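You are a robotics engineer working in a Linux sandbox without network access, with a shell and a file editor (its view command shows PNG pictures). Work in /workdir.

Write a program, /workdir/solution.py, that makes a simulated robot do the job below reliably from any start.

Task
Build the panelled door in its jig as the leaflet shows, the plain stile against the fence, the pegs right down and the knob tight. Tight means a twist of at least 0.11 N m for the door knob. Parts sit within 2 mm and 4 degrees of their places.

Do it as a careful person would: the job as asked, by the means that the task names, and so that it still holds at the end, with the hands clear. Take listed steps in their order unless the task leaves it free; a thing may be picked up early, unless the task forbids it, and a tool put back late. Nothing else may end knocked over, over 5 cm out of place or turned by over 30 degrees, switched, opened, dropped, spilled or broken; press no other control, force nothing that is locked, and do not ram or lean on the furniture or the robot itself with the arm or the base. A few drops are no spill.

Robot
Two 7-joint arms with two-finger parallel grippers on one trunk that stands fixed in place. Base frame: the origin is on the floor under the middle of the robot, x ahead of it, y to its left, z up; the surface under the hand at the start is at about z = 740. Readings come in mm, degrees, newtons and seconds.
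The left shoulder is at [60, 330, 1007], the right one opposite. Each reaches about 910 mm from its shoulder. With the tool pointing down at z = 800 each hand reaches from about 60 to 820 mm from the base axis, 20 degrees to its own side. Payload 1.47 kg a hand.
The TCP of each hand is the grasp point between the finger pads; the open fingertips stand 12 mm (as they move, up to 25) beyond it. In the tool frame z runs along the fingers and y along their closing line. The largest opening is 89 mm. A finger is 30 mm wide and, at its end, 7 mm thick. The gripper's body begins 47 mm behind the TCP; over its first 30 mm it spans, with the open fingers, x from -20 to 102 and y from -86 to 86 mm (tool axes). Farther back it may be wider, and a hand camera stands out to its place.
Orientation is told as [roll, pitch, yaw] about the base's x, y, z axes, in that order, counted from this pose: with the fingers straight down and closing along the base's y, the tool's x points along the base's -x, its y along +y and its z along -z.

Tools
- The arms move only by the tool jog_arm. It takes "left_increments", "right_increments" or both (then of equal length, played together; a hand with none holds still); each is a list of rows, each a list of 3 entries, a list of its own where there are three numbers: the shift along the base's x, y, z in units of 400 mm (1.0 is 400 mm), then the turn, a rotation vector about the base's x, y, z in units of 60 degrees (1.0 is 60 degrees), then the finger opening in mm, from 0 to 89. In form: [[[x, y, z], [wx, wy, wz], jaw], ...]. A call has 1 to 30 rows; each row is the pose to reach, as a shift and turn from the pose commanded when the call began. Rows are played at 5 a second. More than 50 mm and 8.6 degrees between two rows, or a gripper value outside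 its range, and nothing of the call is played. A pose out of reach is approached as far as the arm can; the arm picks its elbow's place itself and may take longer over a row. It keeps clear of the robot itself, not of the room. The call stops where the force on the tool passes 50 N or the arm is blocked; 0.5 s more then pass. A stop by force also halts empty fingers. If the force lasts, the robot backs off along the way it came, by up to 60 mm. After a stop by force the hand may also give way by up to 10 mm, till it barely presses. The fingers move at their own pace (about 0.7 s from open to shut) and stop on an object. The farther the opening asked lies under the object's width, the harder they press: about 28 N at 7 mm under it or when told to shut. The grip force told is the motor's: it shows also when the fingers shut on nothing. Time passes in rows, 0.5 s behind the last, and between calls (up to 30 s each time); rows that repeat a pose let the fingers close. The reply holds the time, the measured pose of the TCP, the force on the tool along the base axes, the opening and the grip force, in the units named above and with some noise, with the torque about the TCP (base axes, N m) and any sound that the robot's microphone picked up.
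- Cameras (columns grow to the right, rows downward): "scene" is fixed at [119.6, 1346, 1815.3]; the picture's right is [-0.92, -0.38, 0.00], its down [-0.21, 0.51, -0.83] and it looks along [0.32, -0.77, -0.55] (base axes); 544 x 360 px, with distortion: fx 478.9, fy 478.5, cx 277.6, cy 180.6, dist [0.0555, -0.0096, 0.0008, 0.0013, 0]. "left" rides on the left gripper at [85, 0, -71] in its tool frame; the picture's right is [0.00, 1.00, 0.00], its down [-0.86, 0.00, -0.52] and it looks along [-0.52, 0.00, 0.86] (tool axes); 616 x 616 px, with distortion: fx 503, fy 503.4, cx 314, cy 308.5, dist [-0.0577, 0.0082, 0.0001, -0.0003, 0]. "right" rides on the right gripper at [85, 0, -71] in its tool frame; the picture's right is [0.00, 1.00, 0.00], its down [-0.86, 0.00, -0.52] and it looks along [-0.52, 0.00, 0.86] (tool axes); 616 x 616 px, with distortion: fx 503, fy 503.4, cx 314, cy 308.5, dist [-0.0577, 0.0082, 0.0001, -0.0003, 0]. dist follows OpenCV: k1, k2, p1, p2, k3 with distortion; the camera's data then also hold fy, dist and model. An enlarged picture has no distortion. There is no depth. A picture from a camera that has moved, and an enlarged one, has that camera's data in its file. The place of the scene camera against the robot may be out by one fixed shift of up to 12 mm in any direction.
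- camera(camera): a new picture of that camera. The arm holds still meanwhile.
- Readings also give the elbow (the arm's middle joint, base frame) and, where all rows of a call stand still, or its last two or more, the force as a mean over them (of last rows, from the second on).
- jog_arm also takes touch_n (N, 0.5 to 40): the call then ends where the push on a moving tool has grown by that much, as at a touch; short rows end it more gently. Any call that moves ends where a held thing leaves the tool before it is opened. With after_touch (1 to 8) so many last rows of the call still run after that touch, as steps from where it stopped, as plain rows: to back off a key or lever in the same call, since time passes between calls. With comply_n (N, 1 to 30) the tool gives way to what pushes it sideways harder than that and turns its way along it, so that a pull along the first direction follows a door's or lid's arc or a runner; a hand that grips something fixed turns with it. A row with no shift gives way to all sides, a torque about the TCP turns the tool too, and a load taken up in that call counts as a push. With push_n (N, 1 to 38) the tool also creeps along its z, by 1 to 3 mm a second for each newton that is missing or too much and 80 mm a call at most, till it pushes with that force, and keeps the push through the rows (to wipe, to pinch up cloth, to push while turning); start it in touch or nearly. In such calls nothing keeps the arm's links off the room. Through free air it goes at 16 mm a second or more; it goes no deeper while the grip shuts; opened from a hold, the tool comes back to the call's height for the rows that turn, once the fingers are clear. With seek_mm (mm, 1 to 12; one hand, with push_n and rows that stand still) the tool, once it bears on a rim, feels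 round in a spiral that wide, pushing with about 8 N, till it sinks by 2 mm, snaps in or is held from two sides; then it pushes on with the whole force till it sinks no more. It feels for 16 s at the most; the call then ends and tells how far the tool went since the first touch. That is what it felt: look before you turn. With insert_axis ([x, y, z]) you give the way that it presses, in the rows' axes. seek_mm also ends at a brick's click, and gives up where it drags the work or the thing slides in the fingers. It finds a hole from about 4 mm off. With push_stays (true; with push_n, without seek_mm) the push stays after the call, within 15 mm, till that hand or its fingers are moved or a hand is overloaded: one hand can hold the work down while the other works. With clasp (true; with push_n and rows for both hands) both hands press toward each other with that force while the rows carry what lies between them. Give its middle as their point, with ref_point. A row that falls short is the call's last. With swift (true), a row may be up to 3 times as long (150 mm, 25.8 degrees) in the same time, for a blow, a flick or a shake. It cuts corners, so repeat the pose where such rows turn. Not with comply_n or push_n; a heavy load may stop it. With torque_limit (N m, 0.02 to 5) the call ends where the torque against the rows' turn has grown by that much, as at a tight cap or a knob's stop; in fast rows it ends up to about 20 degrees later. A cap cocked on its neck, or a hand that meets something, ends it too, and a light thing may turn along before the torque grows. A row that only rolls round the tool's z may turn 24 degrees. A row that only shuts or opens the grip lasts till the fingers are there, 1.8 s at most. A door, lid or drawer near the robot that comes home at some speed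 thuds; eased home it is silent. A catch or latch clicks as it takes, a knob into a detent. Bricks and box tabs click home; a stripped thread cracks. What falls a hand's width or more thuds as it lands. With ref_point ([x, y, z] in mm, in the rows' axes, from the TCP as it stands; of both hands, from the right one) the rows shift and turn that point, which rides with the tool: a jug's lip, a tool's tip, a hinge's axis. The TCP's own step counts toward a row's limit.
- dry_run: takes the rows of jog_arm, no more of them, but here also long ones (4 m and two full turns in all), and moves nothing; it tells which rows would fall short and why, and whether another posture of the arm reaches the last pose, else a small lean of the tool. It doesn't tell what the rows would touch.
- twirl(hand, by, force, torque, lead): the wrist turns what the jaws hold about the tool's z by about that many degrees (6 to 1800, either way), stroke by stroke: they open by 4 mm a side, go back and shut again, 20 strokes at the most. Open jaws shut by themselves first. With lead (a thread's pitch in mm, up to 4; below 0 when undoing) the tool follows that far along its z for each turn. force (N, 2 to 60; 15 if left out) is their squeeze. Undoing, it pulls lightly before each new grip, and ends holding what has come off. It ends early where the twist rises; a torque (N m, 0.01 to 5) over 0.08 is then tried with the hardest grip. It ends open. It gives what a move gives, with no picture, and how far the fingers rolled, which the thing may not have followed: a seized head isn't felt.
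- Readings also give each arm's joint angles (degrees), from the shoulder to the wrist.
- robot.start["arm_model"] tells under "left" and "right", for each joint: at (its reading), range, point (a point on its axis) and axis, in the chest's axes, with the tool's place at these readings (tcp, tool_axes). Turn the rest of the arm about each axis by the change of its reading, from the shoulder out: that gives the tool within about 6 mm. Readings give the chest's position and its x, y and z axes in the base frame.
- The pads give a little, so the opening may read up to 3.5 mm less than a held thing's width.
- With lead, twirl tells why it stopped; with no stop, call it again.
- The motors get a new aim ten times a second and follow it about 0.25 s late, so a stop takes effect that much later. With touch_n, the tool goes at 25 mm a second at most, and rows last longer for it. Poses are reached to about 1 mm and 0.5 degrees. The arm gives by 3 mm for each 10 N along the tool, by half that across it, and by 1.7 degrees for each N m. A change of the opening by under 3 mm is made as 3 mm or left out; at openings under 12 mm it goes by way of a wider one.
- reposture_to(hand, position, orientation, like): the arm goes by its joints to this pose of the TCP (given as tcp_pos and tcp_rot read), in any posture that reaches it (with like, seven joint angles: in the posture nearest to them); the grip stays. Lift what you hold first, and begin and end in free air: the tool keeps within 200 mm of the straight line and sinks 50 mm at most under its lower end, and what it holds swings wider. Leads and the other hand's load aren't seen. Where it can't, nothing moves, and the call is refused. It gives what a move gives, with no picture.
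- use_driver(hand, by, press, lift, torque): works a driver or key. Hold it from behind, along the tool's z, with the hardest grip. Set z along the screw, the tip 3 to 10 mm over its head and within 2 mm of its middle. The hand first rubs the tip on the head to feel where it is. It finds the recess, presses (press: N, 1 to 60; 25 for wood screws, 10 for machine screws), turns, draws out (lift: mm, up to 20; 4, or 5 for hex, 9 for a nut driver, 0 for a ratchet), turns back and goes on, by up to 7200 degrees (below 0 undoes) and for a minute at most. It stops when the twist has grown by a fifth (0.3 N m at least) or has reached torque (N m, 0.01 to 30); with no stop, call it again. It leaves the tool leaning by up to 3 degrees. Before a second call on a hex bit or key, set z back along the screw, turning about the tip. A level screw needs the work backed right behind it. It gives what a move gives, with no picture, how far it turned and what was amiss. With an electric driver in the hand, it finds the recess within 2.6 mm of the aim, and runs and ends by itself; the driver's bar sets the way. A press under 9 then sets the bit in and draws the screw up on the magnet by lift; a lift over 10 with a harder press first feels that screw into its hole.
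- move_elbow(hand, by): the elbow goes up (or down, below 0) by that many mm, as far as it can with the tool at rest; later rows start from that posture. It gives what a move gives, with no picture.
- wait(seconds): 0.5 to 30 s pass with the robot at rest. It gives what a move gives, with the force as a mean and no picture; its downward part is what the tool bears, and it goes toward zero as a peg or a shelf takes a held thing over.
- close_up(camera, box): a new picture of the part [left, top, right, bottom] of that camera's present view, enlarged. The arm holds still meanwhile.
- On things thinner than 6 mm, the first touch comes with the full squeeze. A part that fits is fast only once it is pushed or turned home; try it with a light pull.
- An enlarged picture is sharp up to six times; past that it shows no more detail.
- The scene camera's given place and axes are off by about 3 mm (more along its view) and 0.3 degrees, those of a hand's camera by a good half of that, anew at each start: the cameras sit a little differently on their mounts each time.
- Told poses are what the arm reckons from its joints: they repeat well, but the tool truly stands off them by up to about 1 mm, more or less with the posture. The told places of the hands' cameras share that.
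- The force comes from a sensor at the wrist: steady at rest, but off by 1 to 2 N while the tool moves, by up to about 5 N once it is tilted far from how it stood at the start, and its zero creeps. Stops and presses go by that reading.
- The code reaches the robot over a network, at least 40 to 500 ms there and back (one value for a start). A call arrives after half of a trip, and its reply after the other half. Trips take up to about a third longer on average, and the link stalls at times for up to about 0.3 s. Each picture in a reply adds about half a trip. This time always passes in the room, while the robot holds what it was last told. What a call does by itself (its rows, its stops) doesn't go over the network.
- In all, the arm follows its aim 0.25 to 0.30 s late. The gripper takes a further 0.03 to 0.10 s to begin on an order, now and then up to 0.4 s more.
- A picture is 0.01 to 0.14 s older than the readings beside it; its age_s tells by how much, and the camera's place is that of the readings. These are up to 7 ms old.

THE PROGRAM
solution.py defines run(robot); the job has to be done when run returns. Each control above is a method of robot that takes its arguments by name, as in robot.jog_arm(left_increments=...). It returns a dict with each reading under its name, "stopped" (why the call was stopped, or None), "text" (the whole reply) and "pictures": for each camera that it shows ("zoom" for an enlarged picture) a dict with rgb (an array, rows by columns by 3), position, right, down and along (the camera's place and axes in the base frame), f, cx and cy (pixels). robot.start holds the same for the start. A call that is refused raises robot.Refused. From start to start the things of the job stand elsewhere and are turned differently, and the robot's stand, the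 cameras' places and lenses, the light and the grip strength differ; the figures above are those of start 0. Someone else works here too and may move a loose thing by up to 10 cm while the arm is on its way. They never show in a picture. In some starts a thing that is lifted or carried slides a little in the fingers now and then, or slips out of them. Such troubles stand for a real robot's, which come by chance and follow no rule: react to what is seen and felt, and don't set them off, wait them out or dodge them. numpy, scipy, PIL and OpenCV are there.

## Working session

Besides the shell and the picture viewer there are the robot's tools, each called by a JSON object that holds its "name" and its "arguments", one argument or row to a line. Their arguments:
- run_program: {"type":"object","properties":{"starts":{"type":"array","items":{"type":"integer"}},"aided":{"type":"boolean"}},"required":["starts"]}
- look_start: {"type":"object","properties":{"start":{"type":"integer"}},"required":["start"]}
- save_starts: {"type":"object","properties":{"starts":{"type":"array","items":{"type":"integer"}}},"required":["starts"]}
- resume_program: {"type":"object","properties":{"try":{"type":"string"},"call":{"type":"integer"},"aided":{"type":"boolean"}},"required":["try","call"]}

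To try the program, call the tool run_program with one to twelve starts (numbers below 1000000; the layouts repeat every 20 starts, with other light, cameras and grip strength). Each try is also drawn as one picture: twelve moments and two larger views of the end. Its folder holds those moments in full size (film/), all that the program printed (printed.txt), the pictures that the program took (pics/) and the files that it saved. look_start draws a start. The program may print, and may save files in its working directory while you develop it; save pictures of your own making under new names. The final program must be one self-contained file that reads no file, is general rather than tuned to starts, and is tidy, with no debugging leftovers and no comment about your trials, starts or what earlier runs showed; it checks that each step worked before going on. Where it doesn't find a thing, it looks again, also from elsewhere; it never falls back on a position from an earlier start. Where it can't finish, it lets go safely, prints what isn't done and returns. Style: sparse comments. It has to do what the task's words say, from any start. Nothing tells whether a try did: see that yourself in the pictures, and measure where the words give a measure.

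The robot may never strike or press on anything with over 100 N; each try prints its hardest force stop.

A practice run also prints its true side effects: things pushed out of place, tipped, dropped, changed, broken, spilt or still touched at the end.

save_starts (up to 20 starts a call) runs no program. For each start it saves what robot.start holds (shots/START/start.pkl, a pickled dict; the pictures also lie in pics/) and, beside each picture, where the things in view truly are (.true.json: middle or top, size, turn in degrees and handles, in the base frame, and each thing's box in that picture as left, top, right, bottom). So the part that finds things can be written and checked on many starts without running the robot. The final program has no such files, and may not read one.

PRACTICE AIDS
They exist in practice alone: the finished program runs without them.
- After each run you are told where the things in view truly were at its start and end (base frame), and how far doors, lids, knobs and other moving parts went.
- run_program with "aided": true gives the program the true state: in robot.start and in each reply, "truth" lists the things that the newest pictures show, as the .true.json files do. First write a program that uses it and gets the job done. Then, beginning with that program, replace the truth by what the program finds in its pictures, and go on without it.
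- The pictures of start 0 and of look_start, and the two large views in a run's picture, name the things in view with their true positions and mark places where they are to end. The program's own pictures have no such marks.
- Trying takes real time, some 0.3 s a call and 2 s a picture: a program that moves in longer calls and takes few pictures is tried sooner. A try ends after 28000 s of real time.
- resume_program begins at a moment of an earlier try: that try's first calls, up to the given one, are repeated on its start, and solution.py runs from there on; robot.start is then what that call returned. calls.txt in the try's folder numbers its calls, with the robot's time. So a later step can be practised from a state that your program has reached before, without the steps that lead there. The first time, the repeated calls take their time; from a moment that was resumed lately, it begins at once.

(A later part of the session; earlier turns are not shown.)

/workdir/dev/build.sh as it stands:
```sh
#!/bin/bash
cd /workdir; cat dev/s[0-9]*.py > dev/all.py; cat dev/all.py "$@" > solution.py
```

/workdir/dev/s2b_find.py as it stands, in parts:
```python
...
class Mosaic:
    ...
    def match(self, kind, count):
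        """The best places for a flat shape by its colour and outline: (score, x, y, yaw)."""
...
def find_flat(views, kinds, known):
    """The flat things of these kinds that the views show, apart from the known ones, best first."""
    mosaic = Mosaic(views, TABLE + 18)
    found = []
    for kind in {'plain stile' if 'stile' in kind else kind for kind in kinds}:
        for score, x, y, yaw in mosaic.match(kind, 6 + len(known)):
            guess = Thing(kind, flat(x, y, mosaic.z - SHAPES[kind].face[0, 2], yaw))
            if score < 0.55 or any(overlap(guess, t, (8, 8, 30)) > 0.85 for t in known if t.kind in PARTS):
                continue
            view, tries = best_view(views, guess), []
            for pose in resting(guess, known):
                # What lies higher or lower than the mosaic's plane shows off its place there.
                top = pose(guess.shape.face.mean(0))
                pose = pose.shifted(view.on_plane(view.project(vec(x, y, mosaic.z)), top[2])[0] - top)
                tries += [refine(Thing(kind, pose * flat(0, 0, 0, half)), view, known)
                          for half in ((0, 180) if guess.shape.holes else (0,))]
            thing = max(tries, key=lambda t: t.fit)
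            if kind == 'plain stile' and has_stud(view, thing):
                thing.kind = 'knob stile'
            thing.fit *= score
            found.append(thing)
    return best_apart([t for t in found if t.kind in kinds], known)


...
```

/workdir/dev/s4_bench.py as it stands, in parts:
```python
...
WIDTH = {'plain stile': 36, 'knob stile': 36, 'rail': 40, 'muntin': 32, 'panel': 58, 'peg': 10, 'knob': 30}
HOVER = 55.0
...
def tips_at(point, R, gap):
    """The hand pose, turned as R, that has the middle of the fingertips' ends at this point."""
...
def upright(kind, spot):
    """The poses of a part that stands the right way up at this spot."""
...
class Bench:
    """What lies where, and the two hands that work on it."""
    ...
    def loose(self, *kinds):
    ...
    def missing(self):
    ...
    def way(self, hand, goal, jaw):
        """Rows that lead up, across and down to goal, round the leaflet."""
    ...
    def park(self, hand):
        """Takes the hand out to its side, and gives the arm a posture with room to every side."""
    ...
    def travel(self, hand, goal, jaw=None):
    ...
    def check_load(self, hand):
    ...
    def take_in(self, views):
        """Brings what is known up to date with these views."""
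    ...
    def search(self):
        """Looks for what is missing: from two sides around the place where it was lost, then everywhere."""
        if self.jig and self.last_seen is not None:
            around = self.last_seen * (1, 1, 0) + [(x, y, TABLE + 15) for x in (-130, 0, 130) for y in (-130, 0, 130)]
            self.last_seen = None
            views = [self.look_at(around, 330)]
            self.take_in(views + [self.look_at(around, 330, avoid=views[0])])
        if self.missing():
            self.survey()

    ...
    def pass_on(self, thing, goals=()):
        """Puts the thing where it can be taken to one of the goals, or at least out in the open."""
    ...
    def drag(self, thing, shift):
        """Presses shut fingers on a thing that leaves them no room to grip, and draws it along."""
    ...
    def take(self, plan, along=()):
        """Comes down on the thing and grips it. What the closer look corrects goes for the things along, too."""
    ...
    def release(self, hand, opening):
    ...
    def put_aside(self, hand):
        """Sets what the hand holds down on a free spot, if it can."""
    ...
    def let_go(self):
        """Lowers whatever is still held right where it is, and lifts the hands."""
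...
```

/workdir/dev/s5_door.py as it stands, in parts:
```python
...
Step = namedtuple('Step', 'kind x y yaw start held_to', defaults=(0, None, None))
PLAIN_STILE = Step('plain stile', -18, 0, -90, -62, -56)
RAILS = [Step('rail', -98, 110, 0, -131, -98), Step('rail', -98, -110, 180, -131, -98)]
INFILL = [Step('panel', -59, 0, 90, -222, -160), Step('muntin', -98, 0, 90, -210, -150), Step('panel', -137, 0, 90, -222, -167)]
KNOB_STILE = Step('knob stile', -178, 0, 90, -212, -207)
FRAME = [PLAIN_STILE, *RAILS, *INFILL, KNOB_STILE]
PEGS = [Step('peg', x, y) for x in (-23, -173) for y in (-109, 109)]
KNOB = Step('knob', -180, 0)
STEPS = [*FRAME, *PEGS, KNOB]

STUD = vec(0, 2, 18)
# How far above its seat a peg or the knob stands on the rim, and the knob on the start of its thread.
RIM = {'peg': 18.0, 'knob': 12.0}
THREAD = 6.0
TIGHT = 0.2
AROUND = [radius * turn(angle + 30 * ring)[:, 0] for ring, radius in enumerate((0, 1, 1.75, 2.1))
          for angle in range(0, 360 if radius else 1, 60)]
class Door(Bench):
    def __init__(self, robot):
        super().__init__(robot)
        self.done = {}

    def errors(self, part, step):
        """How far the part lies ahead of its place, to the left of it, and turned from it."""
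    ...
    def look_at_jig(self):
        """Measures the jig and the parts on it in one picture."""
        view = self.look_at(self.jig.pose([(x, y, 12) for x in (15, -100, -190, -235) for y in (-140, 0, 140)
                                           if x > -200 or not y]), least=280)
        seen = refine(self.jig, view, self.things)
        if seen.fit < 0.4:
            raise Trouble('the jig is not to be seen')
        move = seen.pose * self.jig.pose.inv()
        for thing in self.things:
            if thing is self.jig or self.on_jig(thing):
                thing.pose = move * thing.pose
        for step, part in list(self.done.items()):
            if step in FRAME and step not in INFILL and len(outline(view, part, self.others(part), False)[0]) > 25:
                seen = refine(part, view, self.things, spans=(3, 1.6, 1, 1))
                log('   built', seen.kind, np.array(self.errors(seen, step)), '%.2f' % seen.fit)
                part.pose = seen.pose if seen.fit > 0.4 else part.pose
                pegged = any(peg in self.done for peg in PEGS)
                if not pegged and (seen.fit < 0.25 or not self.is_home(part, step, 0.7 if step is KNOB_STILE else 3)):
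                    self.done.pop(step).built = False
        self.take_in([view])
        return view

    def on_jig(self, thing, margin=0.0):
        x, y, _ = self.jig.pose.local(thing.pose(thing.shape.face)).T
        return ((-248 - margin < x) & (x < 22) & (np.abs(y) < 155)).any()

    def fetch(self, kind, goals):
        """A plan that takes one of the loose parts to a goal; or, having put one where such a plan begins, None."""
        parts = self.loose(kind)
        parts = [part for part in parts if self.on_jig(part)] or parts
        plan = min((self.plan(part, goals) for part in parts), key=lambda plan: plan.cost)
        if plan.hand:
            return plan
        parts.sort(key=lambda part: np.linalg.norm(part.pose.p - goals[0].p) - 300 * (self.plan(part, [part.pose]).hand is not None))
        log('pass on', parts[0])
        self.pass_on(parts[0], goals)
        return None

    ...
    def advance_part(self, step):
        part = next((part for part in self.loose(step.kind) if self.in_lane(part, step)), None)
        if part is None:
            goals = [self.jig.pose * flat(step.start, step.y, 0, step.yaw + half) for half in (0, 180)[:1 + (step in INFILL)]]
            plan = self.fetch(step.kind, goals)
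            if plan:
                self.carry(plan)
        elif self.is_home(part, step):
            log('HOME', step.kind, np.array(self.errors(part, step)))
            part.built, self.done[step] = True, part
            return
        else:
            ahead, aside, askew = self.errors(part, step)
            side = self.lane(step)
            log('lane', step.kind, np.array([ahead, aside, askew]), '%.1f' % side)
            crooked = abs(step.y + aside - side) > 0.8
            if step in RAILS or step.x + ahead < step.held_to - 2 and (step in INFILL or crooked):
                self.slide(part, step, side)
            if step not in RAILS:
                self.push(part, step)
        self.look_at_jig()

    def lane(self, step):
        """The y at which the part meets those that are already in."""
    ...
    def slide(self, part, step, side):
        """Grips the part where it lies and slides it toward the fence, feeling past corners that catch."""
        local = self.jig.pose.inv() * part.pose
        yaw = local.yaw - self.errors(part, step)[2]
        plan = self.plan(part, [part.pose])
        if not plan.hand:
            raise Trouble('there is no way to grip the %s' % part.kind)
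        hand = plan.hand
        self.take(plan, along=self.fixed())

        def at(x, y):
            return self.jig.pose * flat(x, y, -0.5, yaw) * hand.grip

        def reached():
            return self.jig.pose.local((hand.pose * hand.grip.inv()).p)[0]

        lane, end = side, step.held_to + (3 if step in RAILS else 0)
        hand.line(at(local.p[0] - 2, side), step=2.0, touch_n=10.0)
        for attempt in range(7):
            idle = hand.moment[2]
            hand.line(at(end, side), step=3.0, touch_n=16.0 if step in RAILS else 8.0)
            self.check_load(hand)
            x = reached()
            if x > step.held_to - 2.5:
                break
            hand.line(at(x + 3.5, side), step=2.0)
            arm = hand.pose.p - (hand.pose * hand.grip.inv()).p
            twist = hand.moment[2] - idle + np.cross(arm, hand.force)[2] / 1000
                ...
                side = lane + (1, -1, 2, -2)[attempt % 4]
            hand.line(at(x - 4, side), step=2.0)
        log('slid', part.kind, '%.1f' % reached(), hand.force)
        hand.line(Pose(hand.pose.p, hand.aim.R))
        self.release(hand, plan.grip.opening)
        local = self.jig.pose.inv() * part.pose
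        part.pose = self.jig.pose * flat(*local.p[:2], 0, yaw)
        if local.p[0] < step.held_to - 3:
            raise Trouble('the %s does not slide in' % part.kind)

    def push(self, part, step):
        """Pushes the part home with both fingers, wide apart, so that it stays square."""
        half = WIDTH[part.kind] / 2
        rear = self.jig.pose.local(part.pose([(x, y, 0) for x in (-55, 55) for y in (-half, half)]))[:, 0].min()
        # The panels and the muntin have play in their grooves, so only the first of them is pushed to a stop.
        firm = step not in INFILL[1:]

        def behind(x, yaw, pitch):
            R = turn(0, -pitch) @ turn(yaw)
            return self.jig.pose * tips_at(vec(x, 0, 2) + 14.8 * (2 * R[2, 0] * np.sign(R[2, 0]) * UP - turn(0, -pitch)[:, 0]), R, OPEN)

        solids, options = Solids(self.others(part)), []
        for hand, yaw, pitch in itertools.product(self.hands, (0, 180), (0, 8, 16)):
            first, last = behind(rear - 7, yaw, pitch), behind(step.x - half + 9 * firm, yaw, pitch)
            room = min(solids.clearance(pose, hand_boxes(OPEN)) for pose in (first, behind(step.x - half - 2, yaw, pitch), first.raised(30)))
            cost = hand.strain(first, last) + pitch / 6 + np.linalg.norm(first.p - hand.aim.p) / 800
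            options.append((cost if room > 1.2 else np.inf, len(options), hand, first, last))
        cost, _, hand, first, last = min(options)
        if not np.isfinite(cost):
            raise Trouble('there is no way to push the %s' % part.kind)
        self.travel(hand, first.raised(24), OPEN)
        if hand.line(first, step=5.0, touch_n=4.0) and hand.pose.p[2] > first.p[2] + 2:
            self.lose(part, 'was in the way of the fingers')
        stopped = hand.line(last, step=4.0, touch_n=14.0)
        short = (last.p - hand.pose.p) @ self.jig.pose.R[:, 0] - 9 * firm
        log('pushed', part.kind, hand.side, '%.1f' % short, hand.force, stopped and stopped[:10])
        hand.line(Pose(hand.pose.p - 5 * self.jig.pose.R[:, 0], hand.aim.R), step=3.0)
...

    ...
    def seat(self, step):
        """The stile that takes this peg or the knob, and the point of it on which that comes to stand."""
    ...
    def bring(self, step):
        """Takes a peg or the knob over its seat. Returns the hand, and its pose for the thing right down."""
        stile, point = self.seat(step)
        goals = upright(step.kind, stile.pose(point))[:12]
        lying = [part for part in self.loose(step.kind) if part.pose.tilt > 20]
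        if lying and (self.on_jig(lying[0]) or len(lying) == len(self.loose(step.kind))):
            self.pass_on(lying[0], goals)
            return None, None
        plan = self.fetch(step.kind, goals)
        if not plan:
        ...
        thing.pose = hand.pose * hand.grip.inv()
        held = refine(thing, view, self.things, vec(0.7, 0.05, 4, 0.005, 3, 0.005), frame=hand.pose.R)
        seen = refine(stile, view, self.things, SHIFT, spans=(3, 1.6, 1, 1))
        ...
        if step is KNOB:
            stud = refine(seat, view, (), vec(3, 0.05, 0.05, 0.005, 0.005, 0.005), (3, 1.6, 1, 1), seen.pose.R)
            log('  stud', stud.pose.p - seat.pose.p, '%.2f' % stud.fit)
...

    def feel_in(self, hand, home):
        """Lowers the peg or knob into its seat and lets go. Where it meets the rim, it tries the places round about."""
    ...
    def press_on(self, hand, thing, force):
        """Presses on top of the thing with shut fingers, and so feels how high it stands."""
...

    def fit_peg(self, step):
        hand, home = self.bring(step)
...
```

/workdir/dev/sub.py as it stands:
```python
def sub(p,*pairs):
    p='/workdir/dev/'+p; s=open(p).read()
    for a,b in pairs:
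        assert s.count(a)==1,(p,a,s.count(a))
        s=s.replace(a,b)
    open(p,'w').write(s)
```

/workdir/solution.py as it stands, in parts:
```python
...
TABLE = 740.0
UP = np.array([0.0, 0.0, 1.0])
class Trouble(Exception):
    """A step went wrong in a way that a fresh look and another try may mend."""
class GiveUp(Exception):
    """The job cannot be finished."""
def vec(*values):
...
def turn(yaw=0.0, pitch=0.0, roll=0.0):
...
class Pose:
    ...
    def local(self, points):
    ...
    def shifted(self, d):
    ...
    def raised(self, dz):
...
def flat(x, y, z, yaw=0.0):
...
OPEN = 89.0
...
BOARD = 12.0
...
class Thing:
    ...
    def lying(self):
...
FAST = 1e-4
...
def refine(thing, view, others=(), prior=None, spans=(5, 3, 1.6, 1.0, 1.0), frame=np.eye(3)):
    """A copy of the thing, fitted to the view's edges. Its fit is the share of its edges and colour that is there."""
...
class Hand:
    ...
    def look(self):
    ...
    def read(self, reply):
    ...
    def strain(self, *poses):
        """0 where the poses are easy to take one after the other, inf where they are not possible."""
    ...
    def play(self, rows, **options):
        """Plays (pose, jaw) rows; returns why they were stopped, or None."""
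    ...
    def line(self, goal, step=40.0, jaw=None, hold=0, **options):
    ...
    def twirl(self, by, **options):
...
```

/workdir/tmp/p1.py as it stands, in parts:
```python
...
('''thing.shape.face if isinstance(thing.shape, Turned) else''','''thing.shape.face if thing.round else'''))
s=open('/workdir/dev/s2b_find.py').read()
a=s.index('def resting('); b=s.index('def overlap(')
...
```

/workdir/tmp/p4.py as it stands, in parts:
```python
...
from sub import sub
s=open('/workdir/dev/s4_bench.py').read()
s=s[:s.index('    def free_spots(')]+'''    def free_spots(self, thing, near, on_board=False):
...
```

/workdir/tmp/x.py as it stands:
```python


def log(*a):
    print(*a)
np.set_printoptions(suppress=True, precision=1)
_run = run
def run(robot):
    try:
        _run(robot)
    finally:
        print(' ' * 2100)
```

```bash
cd /workdir; cat > tmp/p5.py <<'EOF'
import sys; sys.path.insert(0,'/workdir/dev')
from sub import sub
sub('s2b_find.py',('''            thing = max(tries, key=lambda t: t.fit)
''','''            thing = max(tries, key=lambda t: t.fit + 0.1 * (t.pose.tilt < 0.5))
'''))
sub('s5_door.py',
('''STEPS = [*FRAME, *PEGS, KNOB]

STUD = vec(0, 2, 18)
# How far above its seat a peg or the knob stands on the rim, and the knob on the start of its thread.
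RIM = {'peg': 18.0, 'knob': 12.0}
THREAD = 6.0
''','''SQUARING = Step('squaring up', 0, 0)
STEPS = [*FRAME, *PEGS, KNOB, SQUARING]

# How far above its seat a peg or the knob stands on the rim.
RIM = {'peg': 18.0, 'knob': 12.0}
'''),
('''        self.done = {}
''','''        self.done, self.tries, self.pushes = {}, Counter(), Counter()
'''),
('''                                           if x > -200 or not y]), least=280)''','''                                           if x > -200 or not y]), 280)'''),
('''                pegged = any(peg in self.done for peg in PEGS)
                if not pegged and (seen.fit''','''                covered = any(later in self.done and later.kind != step.kind for later in STEPS[STEPS.index(step):])
                if not covered and (seen.fit'''),
('''        self.take_in([view])
        return view

    def on_jig(self, thing, margin=0.0):
        x, y, _ = self.jig.pose.local(thing.pose(thing.shape.face)).T
        return ((-248 - margin < x) & (x < 22) & (np.abs(y) < 155)).any()
''','''        self.take_in([view])

    def on_jig(self, thing):
        x, y, _ = self.jig.pose.local(thing.pose(thing.shape.face)).T
        return ((-248 < x) & (x < 22) & (np.abs(y) < 155)).any()
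'''),
('''        parts = [part for part in parts if self.on_jig(part)] or parts
        plan = min((self.plan(part, goals) for part in parts), key=lambda plan: plan.cost)
        if plan.hand:
            return plan
        parts.sort(key=lambda part: np.linalg.norm(part.pose.p - goals[0].p) - 300 * (self.plan(part, [part.pose]).hand is not None))
        log('pass on', parts[0])
''','''        parts = [part for part in parts if self.on_jig(part) or not part.round and part.pose.p[2] > TABLE + 1] or parts
        plans = [plan for plan in (self.plan(part, goals) for part in parts if not part.lying) if plan.hand]
        if plans:
            return min(plans, key=lambda plan: plan.cost)
        parts.sort(key=lambda part: np.linalg.norm(part.pose.p - goals[0].p) - 300 * bool(self.plan(part, [part.pose]).hand))
'''),
('''            side = self.lane(step)
            log('lane', step.kind, np.array([ahead, aside, askew]), '%.1f' % side)
            crooked = abs(step.y + aside - side) > 0.8
            if step in RAILS or step.x + ahead < step.held_to - 2 and (step in INFILL or crooked):
''','''            side = self.lane(step) + (0, 0, 1.2, -1.2)[self.pushes[step] % 4] * (step is not PLAIN_STILE)
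            log('lane', step.kind, np.array([ahead, aside, askew]), '%.1f' % side)
            crooked = abs(step.y + aside - side) > 0.8
            stuck = self.pushes[step] and ahead < -2.5
            if step in RAILS or stuck or step.x + ahead < step.held_to - 2 and (step in INFILL or crooked):
'''),
('''            raise Trouble('there is no way to grip the %s' % part.kind)
        hand = plan.hand
''','''            return self.drag(part, -20 * self.jig.pose.R[:, 0])
        hand = plan.hand
'''),
('''        hand.line(at(local.p[0] - 2, side), step=2.0, touch_n=10.0)
        for attempt in range(7):
''','''        if local.p[0] > step.held_to:
            hand.line(at(step.held_to, local.p[1]), step=3.0, touch_n=25.0)
        hand.line(at(reached() - 2, side), step=2.0, touch_n=10.0)
        for attempt in range(10):
'''),
('''            raise Trouble('the %s does not slide in' % part.kind)
''','''            raise Trouble('the %s does not slide in' % part.kind)
        return None
'''),
('''        stopped = hand.line(last, step=4.0, touch_n=14.0)
''','''        stopped = hand.line(last, step=4.0, touch_n=min(14.0 + 4 * self.pushes[step], 26.0))
        self.pushes[step] += 1
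'''),
('''        lying = [part for part in self.loose(step.kind) if part.pose.tilt > 20]
        if lying and (self.on_jig(lying[0]) or len(lying) == len(self.loose(step.kind))):
            self.pass_on(lying[0], goals)
            return None, None
''',''),
('''upright(step.kind, stile.pose(point))[:12]''','''upright(step.kind, flat(*stile.pose(point)))[:12]'''),
('''vec(0.7, 0.05, 4, 0.005, 3, 0.005)''','''vec(0.7, FAST, 4, FAST, 3, FAST)'''),
('''vec(3, 0.05, 0.05, 0.005, 0.005, 0.005)''','''vec(3, FAST, FAST, FAST, FAST, FAST)'''),
)
s=open('/workdir/dev/s5_door.py').read()
s=s[:s.index('    def fit_peg(')]+'''    def insert(self, step):
        """Gets a peg or the knob into its seat. Returns it, and the open hand that is still about it."""
        stile, point = self.seat(step)
        for part in self.loose(step.kind):
            x, y, z = part.pose.p - stile.pose(point)
            if not part.lying and np.hypot(x, y) < 6 and z < RIM[step.kind] - 3:
                plan = self.plan(part, [part.pose])
                if not plan.hand:
                    raise Trouble('there is no way to reach the %s' % part.kind)
                self.take(plan)
                self.release(plan.hand, plan.grip.opening)
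                return part, plan.hand
        hand, home = self.bring(step)
        return hand and self.feel_in(hand, home), hand

    def fit_peg(self, step):
        peg, hand = self.insert(step)
        for force in (8.0, 30.0) if peg else ():
            self.press_on(hand, peg, force)
            log('  pressed', '%.1f' % (peg.pose.p[2] - TABLE - BOARD))
            if abs(peg.pose.p[2] - TABLE - BOARD) < 1.5:
                peg.built, self.done[step] = True, peg
                return
        if peg:
            raise Trouble('the peg does not go right down')

    def fit_knob(self, step):
        knob, hand = self.insert(step)
        if not knob:
            return
        stile, point = self.seat(step)
        axis = vec(*knob.pose.p[:2], stile.pose(point)[2])
        height, stopped = min(knob.pose.p[2] - axis[2], THREAD), None
        for _ in range(10):
            # The hand wanders as it twirls, so it is set back over the stud for each turn.
            hand.line(tips_at(axis + (12 + max(height, 0)) * UP, turn(hand.aim.yaw), WIDTH['knob']), step=4.0)
            rolled, stopped = hand.twirl(360, force=15, torque=TIGHT, lead=PITCH)
            height -= PITCH * rolled / 360
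            log('  twirl', rolled, stopped, hand.pose.p - axis)
            if stopped:
                break
        knob.pose = flat(*axis + THREAD * UP)
        self.press_on(hand, knob, 5.0)
        log('  knob', '%.1f' % (knob.pose.p[2] - axis[2]))
        if 'torque' not in (stopped or '') or knob.pose.p[2] > axis[2] + 1.5:
            raise Trouble('the knob is not tight yet')
        knob.built, self.done[step] = True, knob

    def square_up(self, step):
        """Tightening the knob shifts the door, so it is nudged sideways by the knob and pushed home again."""
        stile, knob = self.done[KNOB_STILE], self.done[KNOB]
        self.look_at_jig()
        ahead, aside, askew = self.errors(stile, KNOB_STILE)
        rails = np.mean([self.errors(self.done[rail], rail)[1] for rail in RAILS])
        log('square', np.array([ahead, aside, askew, rails]))
        if max(abs(aside), abs(rails), 2.3 * abs(askew) - ahead) < min(0.7 + 0.2 * self.tries[step], 1.8):
            self.done[step] = stile
            return
        aside = (aside + rails) / 2
        if abs(aside) > 0.5:
            knob.pose = flat(*stile.pose(STUD))
            options = [(hand, tips_at(knob.pose(12 * UP), turn(self.jig.pose.yaw + yaw), WIDTH['knob']))
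                       for hand in self.hands for yaw in (0, 180)]
            hand, at = min(options, key=lambda pair: pair[0].strain(pair[1]) + np.linalg.norm(pair[0].aim.p - pair[1].p) / 500)
            self.travel(hand, at.raised(HOVER), OPEN)
            seen = refine(knob, hand.look(), self.things)
            log('  nudge', seen.pose.p - knob.pose.p, '%.2f' % seen.fit)
            at = at.shifted((seen.pose.p - knob.pose.p) * (seen.fit > 0.5) - (aside + 0.6 * np.sign(aside)) * self.jig.pose.R[:, 1])
            hand.line(at.raised(38), jaw=44, hold=2)
            if not hand.line(at, step=5.0, touch_n=4.0):
                # The jaws stay wider than the knob, so that they cannot undo it.
                hand.line(at, jaw=WIDTH['knob'] + 1.2, hold=1)
                hand.line(at, jaw=44, hold=1)
        self.push(stile, KNOB_STILE)

    def undone(self):
        return [step for step in STEPS if step not in self.done]

    def work(self):
        """Takes the next step a stage further."""
        step = self.undone()[0]
        strays = [part for part in self.loose() if self.on_jig(part) and part.kind != step.kind]
        if step is SQUARING:
            self.square_up(step)
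        elif not self.loose(step.kind):
            self.tries[step] += 3
            raise Trouble('no %s is to be seen' % step.kind)
        elif strays:
            self.pass_on(strays[0])
        else:
            (self.advance_part if step in FRAME else self.fit_peg if step in PEGS else self.fit_knob)(step)

    def build(self):
        trouble = None
        while self.undone():
            step = self.undone()[0]
            self.tries[step] += 1
            if self.tries[step] > 18:
                raise GiveUp(trouble or 'the %s does not go in' % step.kind)
            try:
                for hand in self.hands:
                    if hand.held:
                        self.put_aside(hand)
                if trouble:
                    self.let_go()
                if step is not SQUARING and (self.last_seen is not None or not self.loose(step.kind)):
                    self.search()
                if trouble and self.jig and step is not SQUARING:
                    self.look_at_jig()
                trouble = None
                self.work()
            except Trouble as why:
                trouble = why
                print('Trying again: %s.' % why)


def run(robot):
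    door = Door(robot)
    try:
        door.build()
        print('The door is built.')
    except (GiveUp, robot.Refused) as why:
        print('Not finished: %s. Not done: %s.' % (why, ', '.join(step.kind for step in door.undone())))
        door.let_go()
    for hand in door.hands:
        try:
            door.park(hand)
        except Trouble as why:
            print('At the end, %s.' % why)
'''
s=s.replace("TIGHT = 0.2\n","PITCH, TIGHT = 1.0, 0.2\n")
open('/workdir/dev/s5_door.py','w').write(s)
sub('s4_bench.py',
('''        if self.jig and self.last_seen is not None:
            around = self.last_seen * (1, 1, 0) + [(x, y, TABLE + 15) for x in (-130, 0, 130) for y in (-130, 0, 130)]
            self.last_seen = None
''','''        near, self.last_seen = self.last_seen, None
        if near is not None and self.missing():
            around = near * (1, 1, 0) + [(x, y, TABLE + 15) for x in (-130, 0, 130) for y in (-130, 0, 130)]
'''))
EOF
python tmp/p5.py; grep -n "self.done.values\|def fixed" -A1 dev/s5_door.py
cat > tmp/inj.py <<'EOF'


def log(*a):
    print(*a)
np.set_printoptions(suppress=True, precision=1)
_run, _go = run, Bench.go
RNG, DROPS = [None], Counter()
def go(self, hand, goal, jaw):
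    rng = RNG[0]
    if hand.held and np.linalg.norm(goal.p - hand.aim.p) > 60 and DROPS[hand.held.kind] < LIMIT.get(hand.held.kind, 0) and rng.random() < CHANCE:
        DROPS[hand.held.kind] += 1
        rows = self.way(hand, goal, jaw)
        k = rng.integers(1, len(rows))
        rows = [(pose, j if i < k else hand.width + 14) for i, (pose, j) in enumerate(rows[:k + 2])]
        # keep the drop inside one call
        if len(rows) > 12:
            hand.play(rows[:-10]); rows = rows[-10:]
        hand.play(rows)
        print('INJECT', hand.held.kind, 'at', hand.pose)
        self.check_load(hand)
    return _go(self, hand, goal, jaw)
Bench.go = go
def run(robot):
    RNG[0] = np.random.default_rng(int(abs(sum(robot.start['left_joint angles'])) * 10 + robot.start['pictures']['left']['f'] * 100) + SEED)
    try:
        _run(robot)
    finally:
        print(' ' * 2100)
EOF
cat > dev/digest.sh <<'EOF'
#!/bin/bash
for d in /workdir/runs/$1_start${3:-*}; do echo "== $(basename $d)"; grep -v "^   built\|^  twirl 360\|^HOME\|^ *$\|^go [a-z]* None" $d/printed.txt | awk '
/^found/ { if (!started) next }
/^take/ { started=1; if (match($0,/fit [0-9.]+/)) { f=substr($0,RSTART+4,4)+0; n=$NF+0; if (f<0.7 || (n>7 && $2!="peg") || n>12 || $0 !~ /^take[^|]*\|[^,]*, tilt 0.0/) print; } next }
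/^set/ { if ($0 !~ /stopped/) print; next }
/^lane|^slid/ { next }
/^reposture/ { r++; next }
/^pushed/ { if ($0 ~ /fell/) print; next }
/^over/ { f=$NF+0; if (f<0.45) print; next }
/^  feel \[0. 0. 0.\]/ { z=$NF+0; if ($(NF)=="]") z=$(NF-1)+0; if (z>7) print; next }
/^  pressed/ { if ($2>0.9 || $2<-0.9) print; next }
/^  stud/ { if ($NF<0.5) print; next }
/^  twirl.*torque asked/ { next }
{ print }
END { print "repostures", r+0 }' | cut -c1-${2:-150}; done
EOF
dev/build.sh tmp/x.py; python -m pyflakes solution.py 2>/dev/null | head; python -c "import ast;ast.parse(open('solution.py').read())"
```

```text
43:    def fixed(self):
44:        return [self.jig, *self.done.values()]
45-
```

{"name": "run_program", "arguments": {
  "starts": [7,9,12,13,14,15]
}}

```text
start 7: the program ran to its end; ended at 857 s after 333 calls; force stops 0; side effects: none; picture: runs/023_start7/film.png
truly, at the start (base frame, mm): plain stile middle [496.0, 276.0, 749.0], turned 0.0 degrees; knob stile middle [619.0, -176.0, 755.0], turned -1.0 degrees; muntin middle [515.0, -370.0, 749.0], turned 4.0 degrees; door rail middle [512.0, 338.0, 749.0], turned 91.0 degrees; door panel middle [584.0, 447.0, 748.0], turned 25.0 degrees; door rail middle [625.0, -455.0, 749.0], turned 80.0 degrees; door panel middle [610.0, -251.0, 748.0], turned -3.0 degrees; walnut peg middle [463.0, 410.0, 760.0], turned -88.0 degrees; walnut peg middle [380.0, 420.0, 764.0], turned -90.0 degrees; walnut peg middle [380.0, 380.0, 764.0], turned -90.0 degrees; walnut peg middle [380.0, 340.0, 764.0], turned -90.0 degrees; door knob middle [390.0, -195.0, 754.0], turned 139.0 degrees
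truly, at the end (base frame, mm): plain stile middle [585.0, 50.0, 761.0], turned -90.0 degrees; knob stile middle [425.0, 50.0, 767.0], turned 90.0 degrees; muntin middle [505.0, 50.0, 761.0], turned 90.0 degrees; door rail middle [505.0, -60.0, 761.0], turned -90.0 degrees; door panel middle [466.0, 49.0, 760.0], turned -90.0 degrees; door rail middle [505.0, 160.0, 761.0], turned 90.0 degrees; door panel middle [543.0, 50.0, 760.0], turned 90.0 degrees; walnut peg middle [580.0, 159.0, 772.0], turned -123.0 degrees; walnut peg middle [580.0, -59.0, 772.0], turned -147.0 degrees; walnut peg middle [430.0, -60.0, 772.0], turned -146.0 degrees; walnut peg middle [430.0, 158.0, 772.0], turned -124.0 degrees; door knob middle [423.0, 50.0, 784.0], turned 170.0 degrees
0.6 -0.6  0. ] 0.59
   built rail [ 0.3 -0.8  0.1] 1.00
   built rail [ 0.2 -0.5  0.1] 1.00
   built knob stile [ 0.7 -0.6  0.2] 1.00
square [ 0.7 -0.6  0.2 -0.7]
The door is built.
go left None (400.0, 480.0, 1040.0 | yaw 150.0, tilt 0.0) [-130.1, 43.9, 126.7, 123.4, -33.8, 87.0, -22.2]
go right None (400.0, -480.0, 1040.0 | yaw -150.0, tilt 0.0) [-128.7, 45.0, 126.3, 123.3, -34.8, 87.7, -21.2]

start 9: the program ran to its end; ended at 768 s after 298 calls; force stops 0; side effects: none; picture: runs/023_start9/film.png
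truly, at the start (base frame, mm): plain stile middle [547.0, 265.0, 749.0], turned 1.0 degrees; knob stile middle [527.0, -168.0, 755.0], turned -2.0 degrees; muntin middle [542.0, -384.0, 749.0], turned 6.0 degrees; door rail middle [635.0, 335.0, 749.0], turned 90.0 degrees; door panel middle [774.0, 467.0, 748.0], turned 126.0 degrees; door rail middle [622.0, -233.0, 749.0], turned -88.0 degrees; door panel middle [652.0, -310.0, 748.0], turned 0.0 degrees; walnut peg middle [548.0, 531.0, 760.0], turned -114.0 degrees; walnut peg middle [480.0, 420.0, 764.0], turned -90.0 degrees; walnut peg middle [480.0, 380.0, 764.0], turned -90.0 degrees; walnut peg middle [480.0, 340.0, 764.0], turned -90.0 degrees; door knob middle [508.0, -302.0, 754.0], turned 8.0 degrees
truly, at the end (base frame, mm): knob stile middle [525.0, 50.0, 767.0], turned 90.0 degrees; muntin middle [605.0, 49.0, 761.0], turned 90.0 degrees; door rail middle [605.0, 160.0, 761.0], turned 90.0 degrees; door panel middle [566.0, 50.0, 760.0], turned 90.0 degrees; door panel middle [643.0, 49.0, 760.0], turned 90.0 degrees; walnut peg middle [530.0, 159.0, 772.0], turned -124.0 degrees; door knob middle [523.0, 50.0, 784.0], turned 39.0 degrees
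0.  -0.7 -0. ] 0.42
   built rail [ 1.3  0.  -0. ] 1.00
   built rail [-0.2 -0.1 -0.1] 1.00
   built knob stile [ 0.6  0.3 -0.1] 0.98
square [ 0.6  0.3 -0.1 -0.1]
The door is built.
go left None (400.0, 480.0, 1040.0 | yaw 150.0, tilt 0.0) [-128.1, 45.5, 126.1, 123.2, -35.4, 88.2, -20.8]
go right None (400.0, -480.0, 1040.0 | yaw -150.0, tilt 0.0) [-125.6, 48.4, 125.4, 123.0, -37.4, 89.9, -18.6]

start 12: the program ran to its end; ended at 858 s after 327 calls; force stops 0; side effects: none; picture: runs/023_start12/film.png
truly, at the start (base frame, mm): plain stile middle [541.0, 310.0, 749.0], turned -3.0 degrees; knob stile middle [559.0, -130.0, 755.0], turned -162.0 degrees; muntin middle [638.0, -381.0, 749.0], turned 41.0 degrees; door rail middle [632.0, 380.0, 749.0], turned -87.0 degrees; door panel middle [644.0, 549.0, 748.0], turned 43.0 degrees; door rail middle [382.0, 69.0, 749.0], turned 177.0 degrees; door panel middle [597.0, -255.0, 748.0], turned -3.0 degrees; walnut peg middle [602.0, 426.0, 760.0], turned 158.0 degrees; walnut peg middle [430.0, 470.0, 764.0], turned -90.0 degrees; walnut peg middle [430.0, 430.0, 764.0], turned -90.0 degrees; walnut peg middle [430.0, 390.0, 764.0], turned -90.0 degrees; door knob middle [422.0, -255.0, 754.0], turned -119.0 degrees
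truly, at the end (base frame, mm): plain stile middle [635.0, 100.0, 761.0], turned -90.0 degrees; knob stile middle [476.0, 100.0, 767.0], turned 90.0 degrees; muntin middle [555.0, 100.0, 761.0], turned 90.0 degrees; door rail middle [555.0, 210.0, 761.0], turned 90.0 degrees; door panel middle [516.0, 101.0, 760.0], turned -90.0 degrees; door panel middle [594.0, 100.0, 760.0], turned 90.0 degrees; walnut peg middle [630.0, 209.0, 772.0], turned -123.0 degrees; walnut peg middle [481.0, 209.0, 772.0], turned -124.0 degrees
ile [0.  1.3 0. ] 0.58
   built rail [0.6 0.  0. ] 1.00
   built rail [-0.6  0.   0. ] 0.99
   built knob stile [ 0.4 -0.3  0.1] 1.00
square [ 0.4 -0.3  0.1  0. ]
The door is built.
go left None (400.0, 480.0, 1040.0 | yaw 150.0, tilt 0.0) [-142.9, 34.5, 132.8, 124.5, -24.8, 81.2, -30.8]
go right None (400.0, -480.0, 1040.0 | yaw -150.0, tilt 0.0) [-125.0, 48.5, 125.4, 122.9, -37.7, 90.0, -18.5]

start 13: the program ran to its end; ended at 856 s after 314 calls; force stops 0; side effects: none; picture: runs/023_start13/film.png
truly, at the start (base frame, mm): plain stile middle [525.0, 260.0, 749.0], turned 9.0 degrees; knob stile middle [655.0, -154.0, 755.0], turned -1.0 degrees; muntin middle [629.0, -458.0, 749.0], turned 122.0 degrees; door rail middle [575.0, 349.0, 749.0], turned 91.0 degrees; door panel middle [659.0, 444.0, 748.0], turned 3.0 degrees; door rail middle [604.0, -221.0, 749.0], turned -91.0 degrees; door panel middle [548.0, -311.0, 748.0], turned -5.0 degrees; walnut peg middle [430.0, 460.0, 764.0], turned -90.0 degrees; walnut peg middle [430.0, 420.0, 764.0], turned -90.0 degrees; walnut peg middle [430.0, 380.0, 764.0], turned -90.0 degrees; walnut peg middle [430.0, 340.0, 764.0], turned -90.0 degrees; door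 knob middle [405.0, -192.0, 754.0], turned 83.0 degrees
truly, at the end (base frame, mm): plain stile middle [635.0, 50.0, 761.0], turned -90.0 degrees; knob stile middle [475.0, 50.0, 767.0], turned 90.0 degrees; muntin middle [556.0, 49.0, 761.0], turned -90.0 degrees; door rail middle [555.0, 159.0, 761.0], turned 90.0 degrees; door panel middle [594.0, 49.0, 760.0], turned -90.0 degrees; door rail middle [555.0, -61.0, 761.0], turned -90.0 degrees; door panel middle [517.0, 49.0, 760.0], turned 90.0 degrees; walnut peg middle [480.0, -60.0, 772.0], turned -146.0 degrees; walnut peg middle [630.0, 158.0, 772.0], turned -123.0 degrees; walnut peg middle [480.0, 158.0, 772.0], turned -34.0 degrees; walnut peg middle [630.0, -59.0, 772.0], turned -123.0 degrees; door knob middle [473.0, 50.0, 784.0], turned 114.0 degrees
le [ 0.  -0.5 -0.1] 1.00
square [ 0.  -0.5 -0.1 -0.7]
The door is built.
go left None (400.0, 480.0, 1040.0 | yaw 150.0, tilt 0.0) [-6.9, -21.6, -14.4, 125.6, -5.4, 75.4, -48.7]
reposture left [-6.9, -21.6, -14.4, 125.6, -5.4, 75.4, -48.7] [-128.1, 45.5, 126.1, 123.2, -35.2, 88.1, -20.6]
go right None (400.0, -480.0, 1040.0 | yaw -150.0, tilt 0.0) [-127.2, 46.0, 125.5, 122.8, -35.7, 88.6, -20.4]

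start 14: the program ran to its end; ended at 1103 s after 416 calls; force stops 0; side effects: none; picture: runs/023_start14/film.png
truly, at the start (base frame, mm): plain stile middle [551.0, 320.0, 749.0], turned 0.0 degrees; knob stile middle [535.0, -118.0, 755.0], turned 4.0 degrees; muntin middle [556.0, -405.0, 749.0], turned -39.0 degrees; door rail middle [562.0, 396.0, 749.0], turned 98.0 degrees; door panel middle [587.0, 540.0, 748.0], turned 143.0 degrees; door rail middle [535.0, -185.0, 749.0], turned -90.0 degrees; door panel middle [540.0, -266.0, 748.0], turned 0.0 degrees; walnut peg middle [380.0, 470.0, 764.0], turned -90.0 degrees; walnut peg middle [380.0, 430.0, 764.0], turned -90.0 degrees; walnut peg middle [380.0, 390.0, 764.0], turned -90.0 degrees; door knob middle [340.0, -276.0, 754.0], turned 7.0 degrees
truly, at the end (base frame, mm): plain stile middle [585.0, 101.0, 761.0], turned -90.0 degrees; knob stile middle [426.0, 101.0, 767.0], turned 90.0 degrees; muntin middle [505.0, 101.0, 761.0], turned 90.0 degrees; door rail middle [505.0, 211.0, 761.0], turned 90.0 degrees; door panel middle [543.0, 101.0, 760.0], turned 90.0 degrees; door rail middle [505.0, -9.0, 761.0], turned -90.0 degrees; door panel middle [466.0, 102.0, 760.0], turned 90.0 degrees; walnut peg middle [430.0, -8.0, 772.0], turned 101.0 degrees; walnut peg middle [580.0, -8.0, 772.0], turned -146.0 degrees; walnut peg middle [580.0, 210.0, 772.0], turned -123.0 degrees; walnut peg middle [430.0, 210.0, 772.0], turned -124.0 degrees; door knob middle [424.0, 101.0, 784.0], turned 37.0 degrees
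nob stile [0.6 0.6 0.1] 0.99
square [0.6 0.6 0.1 1. ]
The door is built.
go left None (400.0, 480.0, 1040.0 | yaw 150.0, tilt 0.0) [-65.4, -26.2, 34.0, 125.3, 14.6, 77.2, -67.4]
reposture left [-65.4, -26.2, 34.0, 125.3, 14.6, 77.2, -67.4] [-128.6, 44.8, 126.2, 123.1, -34.7, 87.9, -20.8]
go right None (400.0, -480.0, 1040.0 | yaw -150.0, tilt 0.0) [-128.6, 44.9, 126.1, 123.1, -34.7, 87.9, -21.6]

start 15: the program ran to its end; ended at 742 s after 282 calls; force stops 0; side effects: none; picture: runs/023_start15/film.png
truly, at the start (base frame, mm): plain stile middle [649.0, 302.0, 749.0], turned 5.0 degrees; knob stile middle [606.0, -112.0, 755.0], turned -2.0 degrees; muntin middle [783.0, -384.0, 749.0], turned -156.0 degrees; door rail middle [769.0, 377.0, 749.0], turned 94.0 degrees; door panel middle [762.0, 482.0, 748.0], turned -4.0 degrees; door rail middle [685.0, -185.0, 749.0], turned -90.0 degrees; door panel middle [710.0, -252.0, 748.0], turned -1.0 degrees; walnut peg middle [530.0, 510.0, 764.0], turned -90.0 degrees; walnut peg middle [530.0, 470.0, 764.0], turned -90.0 degrees; walnut peg middle [530.0, 430.0, 764.0], turned -90.0 degrees; walnut peg middle [530.0, 390.0, 764.0], turned -90.0 degrees; door knob middle [551.0, -206.0, 754.0], turned 151.0 degrees
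truly, at the end (base frame, mm): plain stile middle [735.0, 100.0, 761.0], turned -90.0 degrees; knob stile middle [576.0, 100.0, 767.0], turned 90.0 degrees; muntin middle [655.0, 99.0, 761.0], turned -90.0 degrees; door rail middle [655.0, 210.0, 761.0], turned 90.0 degrees; door panel middle [616.0, 99.0, 760.0], turned -90.0 degrees; door rail middle [655.0, -10.0, 761.0], turned -90.0 degrees; door panel middle [694.0, 100.0, 760.0], turned 90.0 degrees; walnut peg middle [730.0, 209.0, 772.0], turned -123.0 degrees; walnut peg middle [580.0, 209.0, 772.0], turned -124.0 degrees; door knob middle [574.0, 100.0, 784.0], turned -178.0 degrees
[ 0.3 -0.2  0. ] 1.00
square [ 0.3 -0.2  0.  -0.2]
The door is built.
go left None (400.0, 480.0, 1040.0 | yaw 150.0, tilt 0.0) [-134.3, 40.3, 128.2, 123.8, -30.4, 84.6, -25.4]
go right None (400.0, -480.0, 1040.0 | yaw -150.0, tilt 0.0) [23.4, -28.2, -38.3, 125.3, -17.3, 77.8, -37.8]
reposture right [23.4, -28.2, -38.3, 125.3, -17.3, 77.8, -37.8] [-128.4, 45.1, 126.2, 123.1, -34.9, 88.1, -21.1]
```

```bash
cd /workdir; dev/digest.sh 023 170
```

```text
== 023_start12
  caught -181.1 -180.8 [-5.1 -2.3  3.2] 0.30
  caught -180.7 -178.2 [-1.8  0.6  5. ] -0.02
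  feel [0. 0. 0.] [ 0.   0.4 15.2]
  twist [-0.1  0.3 16. ]
  feel [0. 0. 0.] [ 0.2 -0.1 11. ]
  twist [ 0.2 -0.2 11.5]
  feel [1.  0.5 0. ] [ 0.4  0.6 11.6]
  twist [ 0.1  0.5 10.8]
  feel [0.  1.1 0. ] [ 0.1  1.  10.8]
  twist [ 0.3  0.8 11. ]
  feel [-1.   0.5  0. ] [-0.9  0.7  5.7]
  knob 0.4
square [-0.7  0.7  0.7  0.3]
  nudge [-0.2 -0.7 -0. ] 0.85
square [ 0.4 -0.3  0.1  0. ]
The door is built.
repostures 5
== 023_start13
Trying again: the peg is no longer between the fingers.
found peg (440.8, 305.4, 761.0 | yaw 106.4, tilt 90.0) 0.66
pass on peg (440.8, 305.4, 761.0 | yaw 106.4, tilt 90.0)
take peg (440.8, 305.4, 761.0 | yaw 106.4, tilt 90.0) left fit 0.85 [ 1.1 -1.9  0. ] (-24.0, 0.0, 34.3 | yaw -0.0, tilt 35.0) 22 4.6
  knob 1.0
square [-1.3 -0.1  0.5 -0.1]
square [ 0.  -0.5 -0.1 -0.7]
The door is built.
repostures 7
== 023_start14
  caught -173.2 -174.3 [-7.7 -2.4  3.9] 0.64
  caught -174.8 -174.3 [-5.4 -2.7  5.1] 0.54
  caught -172.7 -173.2 [-7.4 -2.5  6.8] -0.69
  caught -174.9 -174.3 [-5.  -1.4  6.2] -0.29
  caught -174.1 -174.4 [-6.6 -3.9  8. ] 0.42
  caught -173.0 -173.2 [-5.8 -3.1  6.6] -0.59
  caught -174.2 -174.2 [-5.6 -2.6  6.2] -0.36
  caught -173.9 -173.9 [-5.7 -1.1  5.4] 0.39
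  caught -173.1 -173.6 [-6.  -2.5  6.7] -0.64
  caught -174.0 -174.1 [-6.2 -2.1  7.3] 0.42
Trying again: the muntin does not slide in.
Trying again: the muntin has moved.
  caught -173.9 -174.8 [-6.8 -2.   3.9] 0.41
  caught -175.1 -174.3 [-5.7 -0.6  4.3] 0.48
  caught -174.0 -174.1 [-6.1 -2.1  3.8] 0.47
  caught -190.3 -186.5 [-1.8 -0.1  3.9] -0.03
The left arm keeps its posture: it found no way there; nothing moved
  feel [0. 0. 0.] [-0.2  0.3 15.2]
  twist [ 0.2  0.7 15.4]
  feel [0. 0. 0.] [ 0.1 -0.1 15.4]
  twist [-0.3 -0.7 15.4]
  knob 0.7
square [-1.9  1.8  0.9  1.4]
  nudge [ 0.3  0.  -0. ] 0.87
square [0.6 0.6 0.1 1. ]
The door is built.
repostures 10
== 023_start15
  caught -170.7 -166.5 [ 0.5 -0.4  2.1] -0.05
  knob 0.6
square [-0.9 -0.   0.6 -0.2]
square [ 0.3 -0.2  0.  -0.2]
The door is built.
repostures 7
== 023_start7
take rail (622.5, -454.8, 740.0 | yaw -9.8, tilt 0.0) right fit 0.12 [0.8 1.1 0. ] (0.0, 0.0, 26.5 | yaw 180.0, tilt 0.0) 52 0.3
Trying again: the rail is not where it was.
found rail (533.3, -441.0, 740.0 | yaw -8.9, tilt 0.0) 0.86
  knob 0.5
square [-1.3 -1.1  0.9 -0.7]
  nudge [-0.3 -0.6 -0. ] 0.81
square [ 0.7 -0.6  0.2 -0.7]
The door is built.
repostures 5
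== 023_start9
  caught -173.3 -173.4 [-7.5 -0.2  3.9] 0.66
  knob 0.4
The right arm keeps its posture: it found no way there; nothing moved
square [-1.1  0.6  0.5  0. ]
square [ 0.6  0.3 -0.1 -0.1]
The door is built.
repostures 9
```

```bash
cd /workdir; ls; ls dev tmp; wc -l dev/*.py solution.py; cat dev/build.sh; cat tmp/x.py; cat tmp/inj.py
```

```text
dev
pics
runs
shots
solution.py
start0
tmp
dev:
all.py
base0.py
build.sh
data.py
digest.sh
mont.py
py
s0_head.py
s1_shapes.py
s2_vision.py
s2b_find.py
s3_arm.py
s4_bench.py
s5_door.py
sheet.py
sub.py
vt.py

tmp:
a.png
e1.py
e2.py
inj.py
k.py
p1.py
p2.py
p3.py
p4.py
p5.py
sheet0.png
sheet1.png
sheet2.png
sheet3.png
t.py
t1.py
t2.py
t3.py
t4.py
x.py
  1737 dev/all.py
    46 dev/base0.py
    63 dev/data.py
    12 dev/mont.py
   104 dev/s0_head.py
   145 dev/s1_shapes.py
   252 dev/s2_vision.py
   241 dev/s2b_find.py
   182 dev/s3_arm.py
   415 dev/s4_bench.py
   398 dev/s5_door.py
    21 dev/sheet.py
     6 dev/sub.py
    24 dev/vt.py
  1748 solution.py
  5394 total
#!/bin/bash
cd /workdir; cat dev/s[0-9]*.py > dev/all.py; cat dev/all.py "$@" > solution.py


def log(*a):
    print(*a)
np.set_printoptions(suppress=True, precision=1)
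_run = run
def run(robot):
    try:
        _run(robot)
    finally:
        print(' ' * 2100)


def log(*a):
    print(*a)
np.set_printoptions(suppress=True, precision=1)
_run, _go = run, Bench.go
RNG, DROPS = [None], Counter()
def go(self, hand, goal, jaw):
    rng = RNG[0]
    if hand.held and np.linalg.norm(goal.p - hand.aim.p) > 60 and DROPS[hand.held.kind] < LIMIT.get(hand.held.kind, 0) and rng.random() < CHANCE:
        DROPS[hand.held.kind] += 1
        rows = self.way(hand, goal, jaw)
        k = rng.integers(1, len(rows))
        rows = [(pose, j if i < k else hand.width + 14) for i, (pose, j) in enumerate(rows[:k + 2])]
        # keep the drop inside one call
        if len(rows) > 12:
            hand.play(rows[:-10]); rows = rows[-10:]
        hand.play(rows)
        print('INJECT', hand.held.kind, 'at', hand.pose)
        self.check_load(hand)
    return _go(self, hand, goal, jaw)
Bench.go = go
def run(robot):
    RNG[0] = np.random.default_rng(int(abs(sum(robot.start['left_joint angles'])) * 10 + robot.start['pictures']['left']['f'] * 100) + SEED)
    try:
        _run(robot)
    finally:
        print(' ' * 2100)
```

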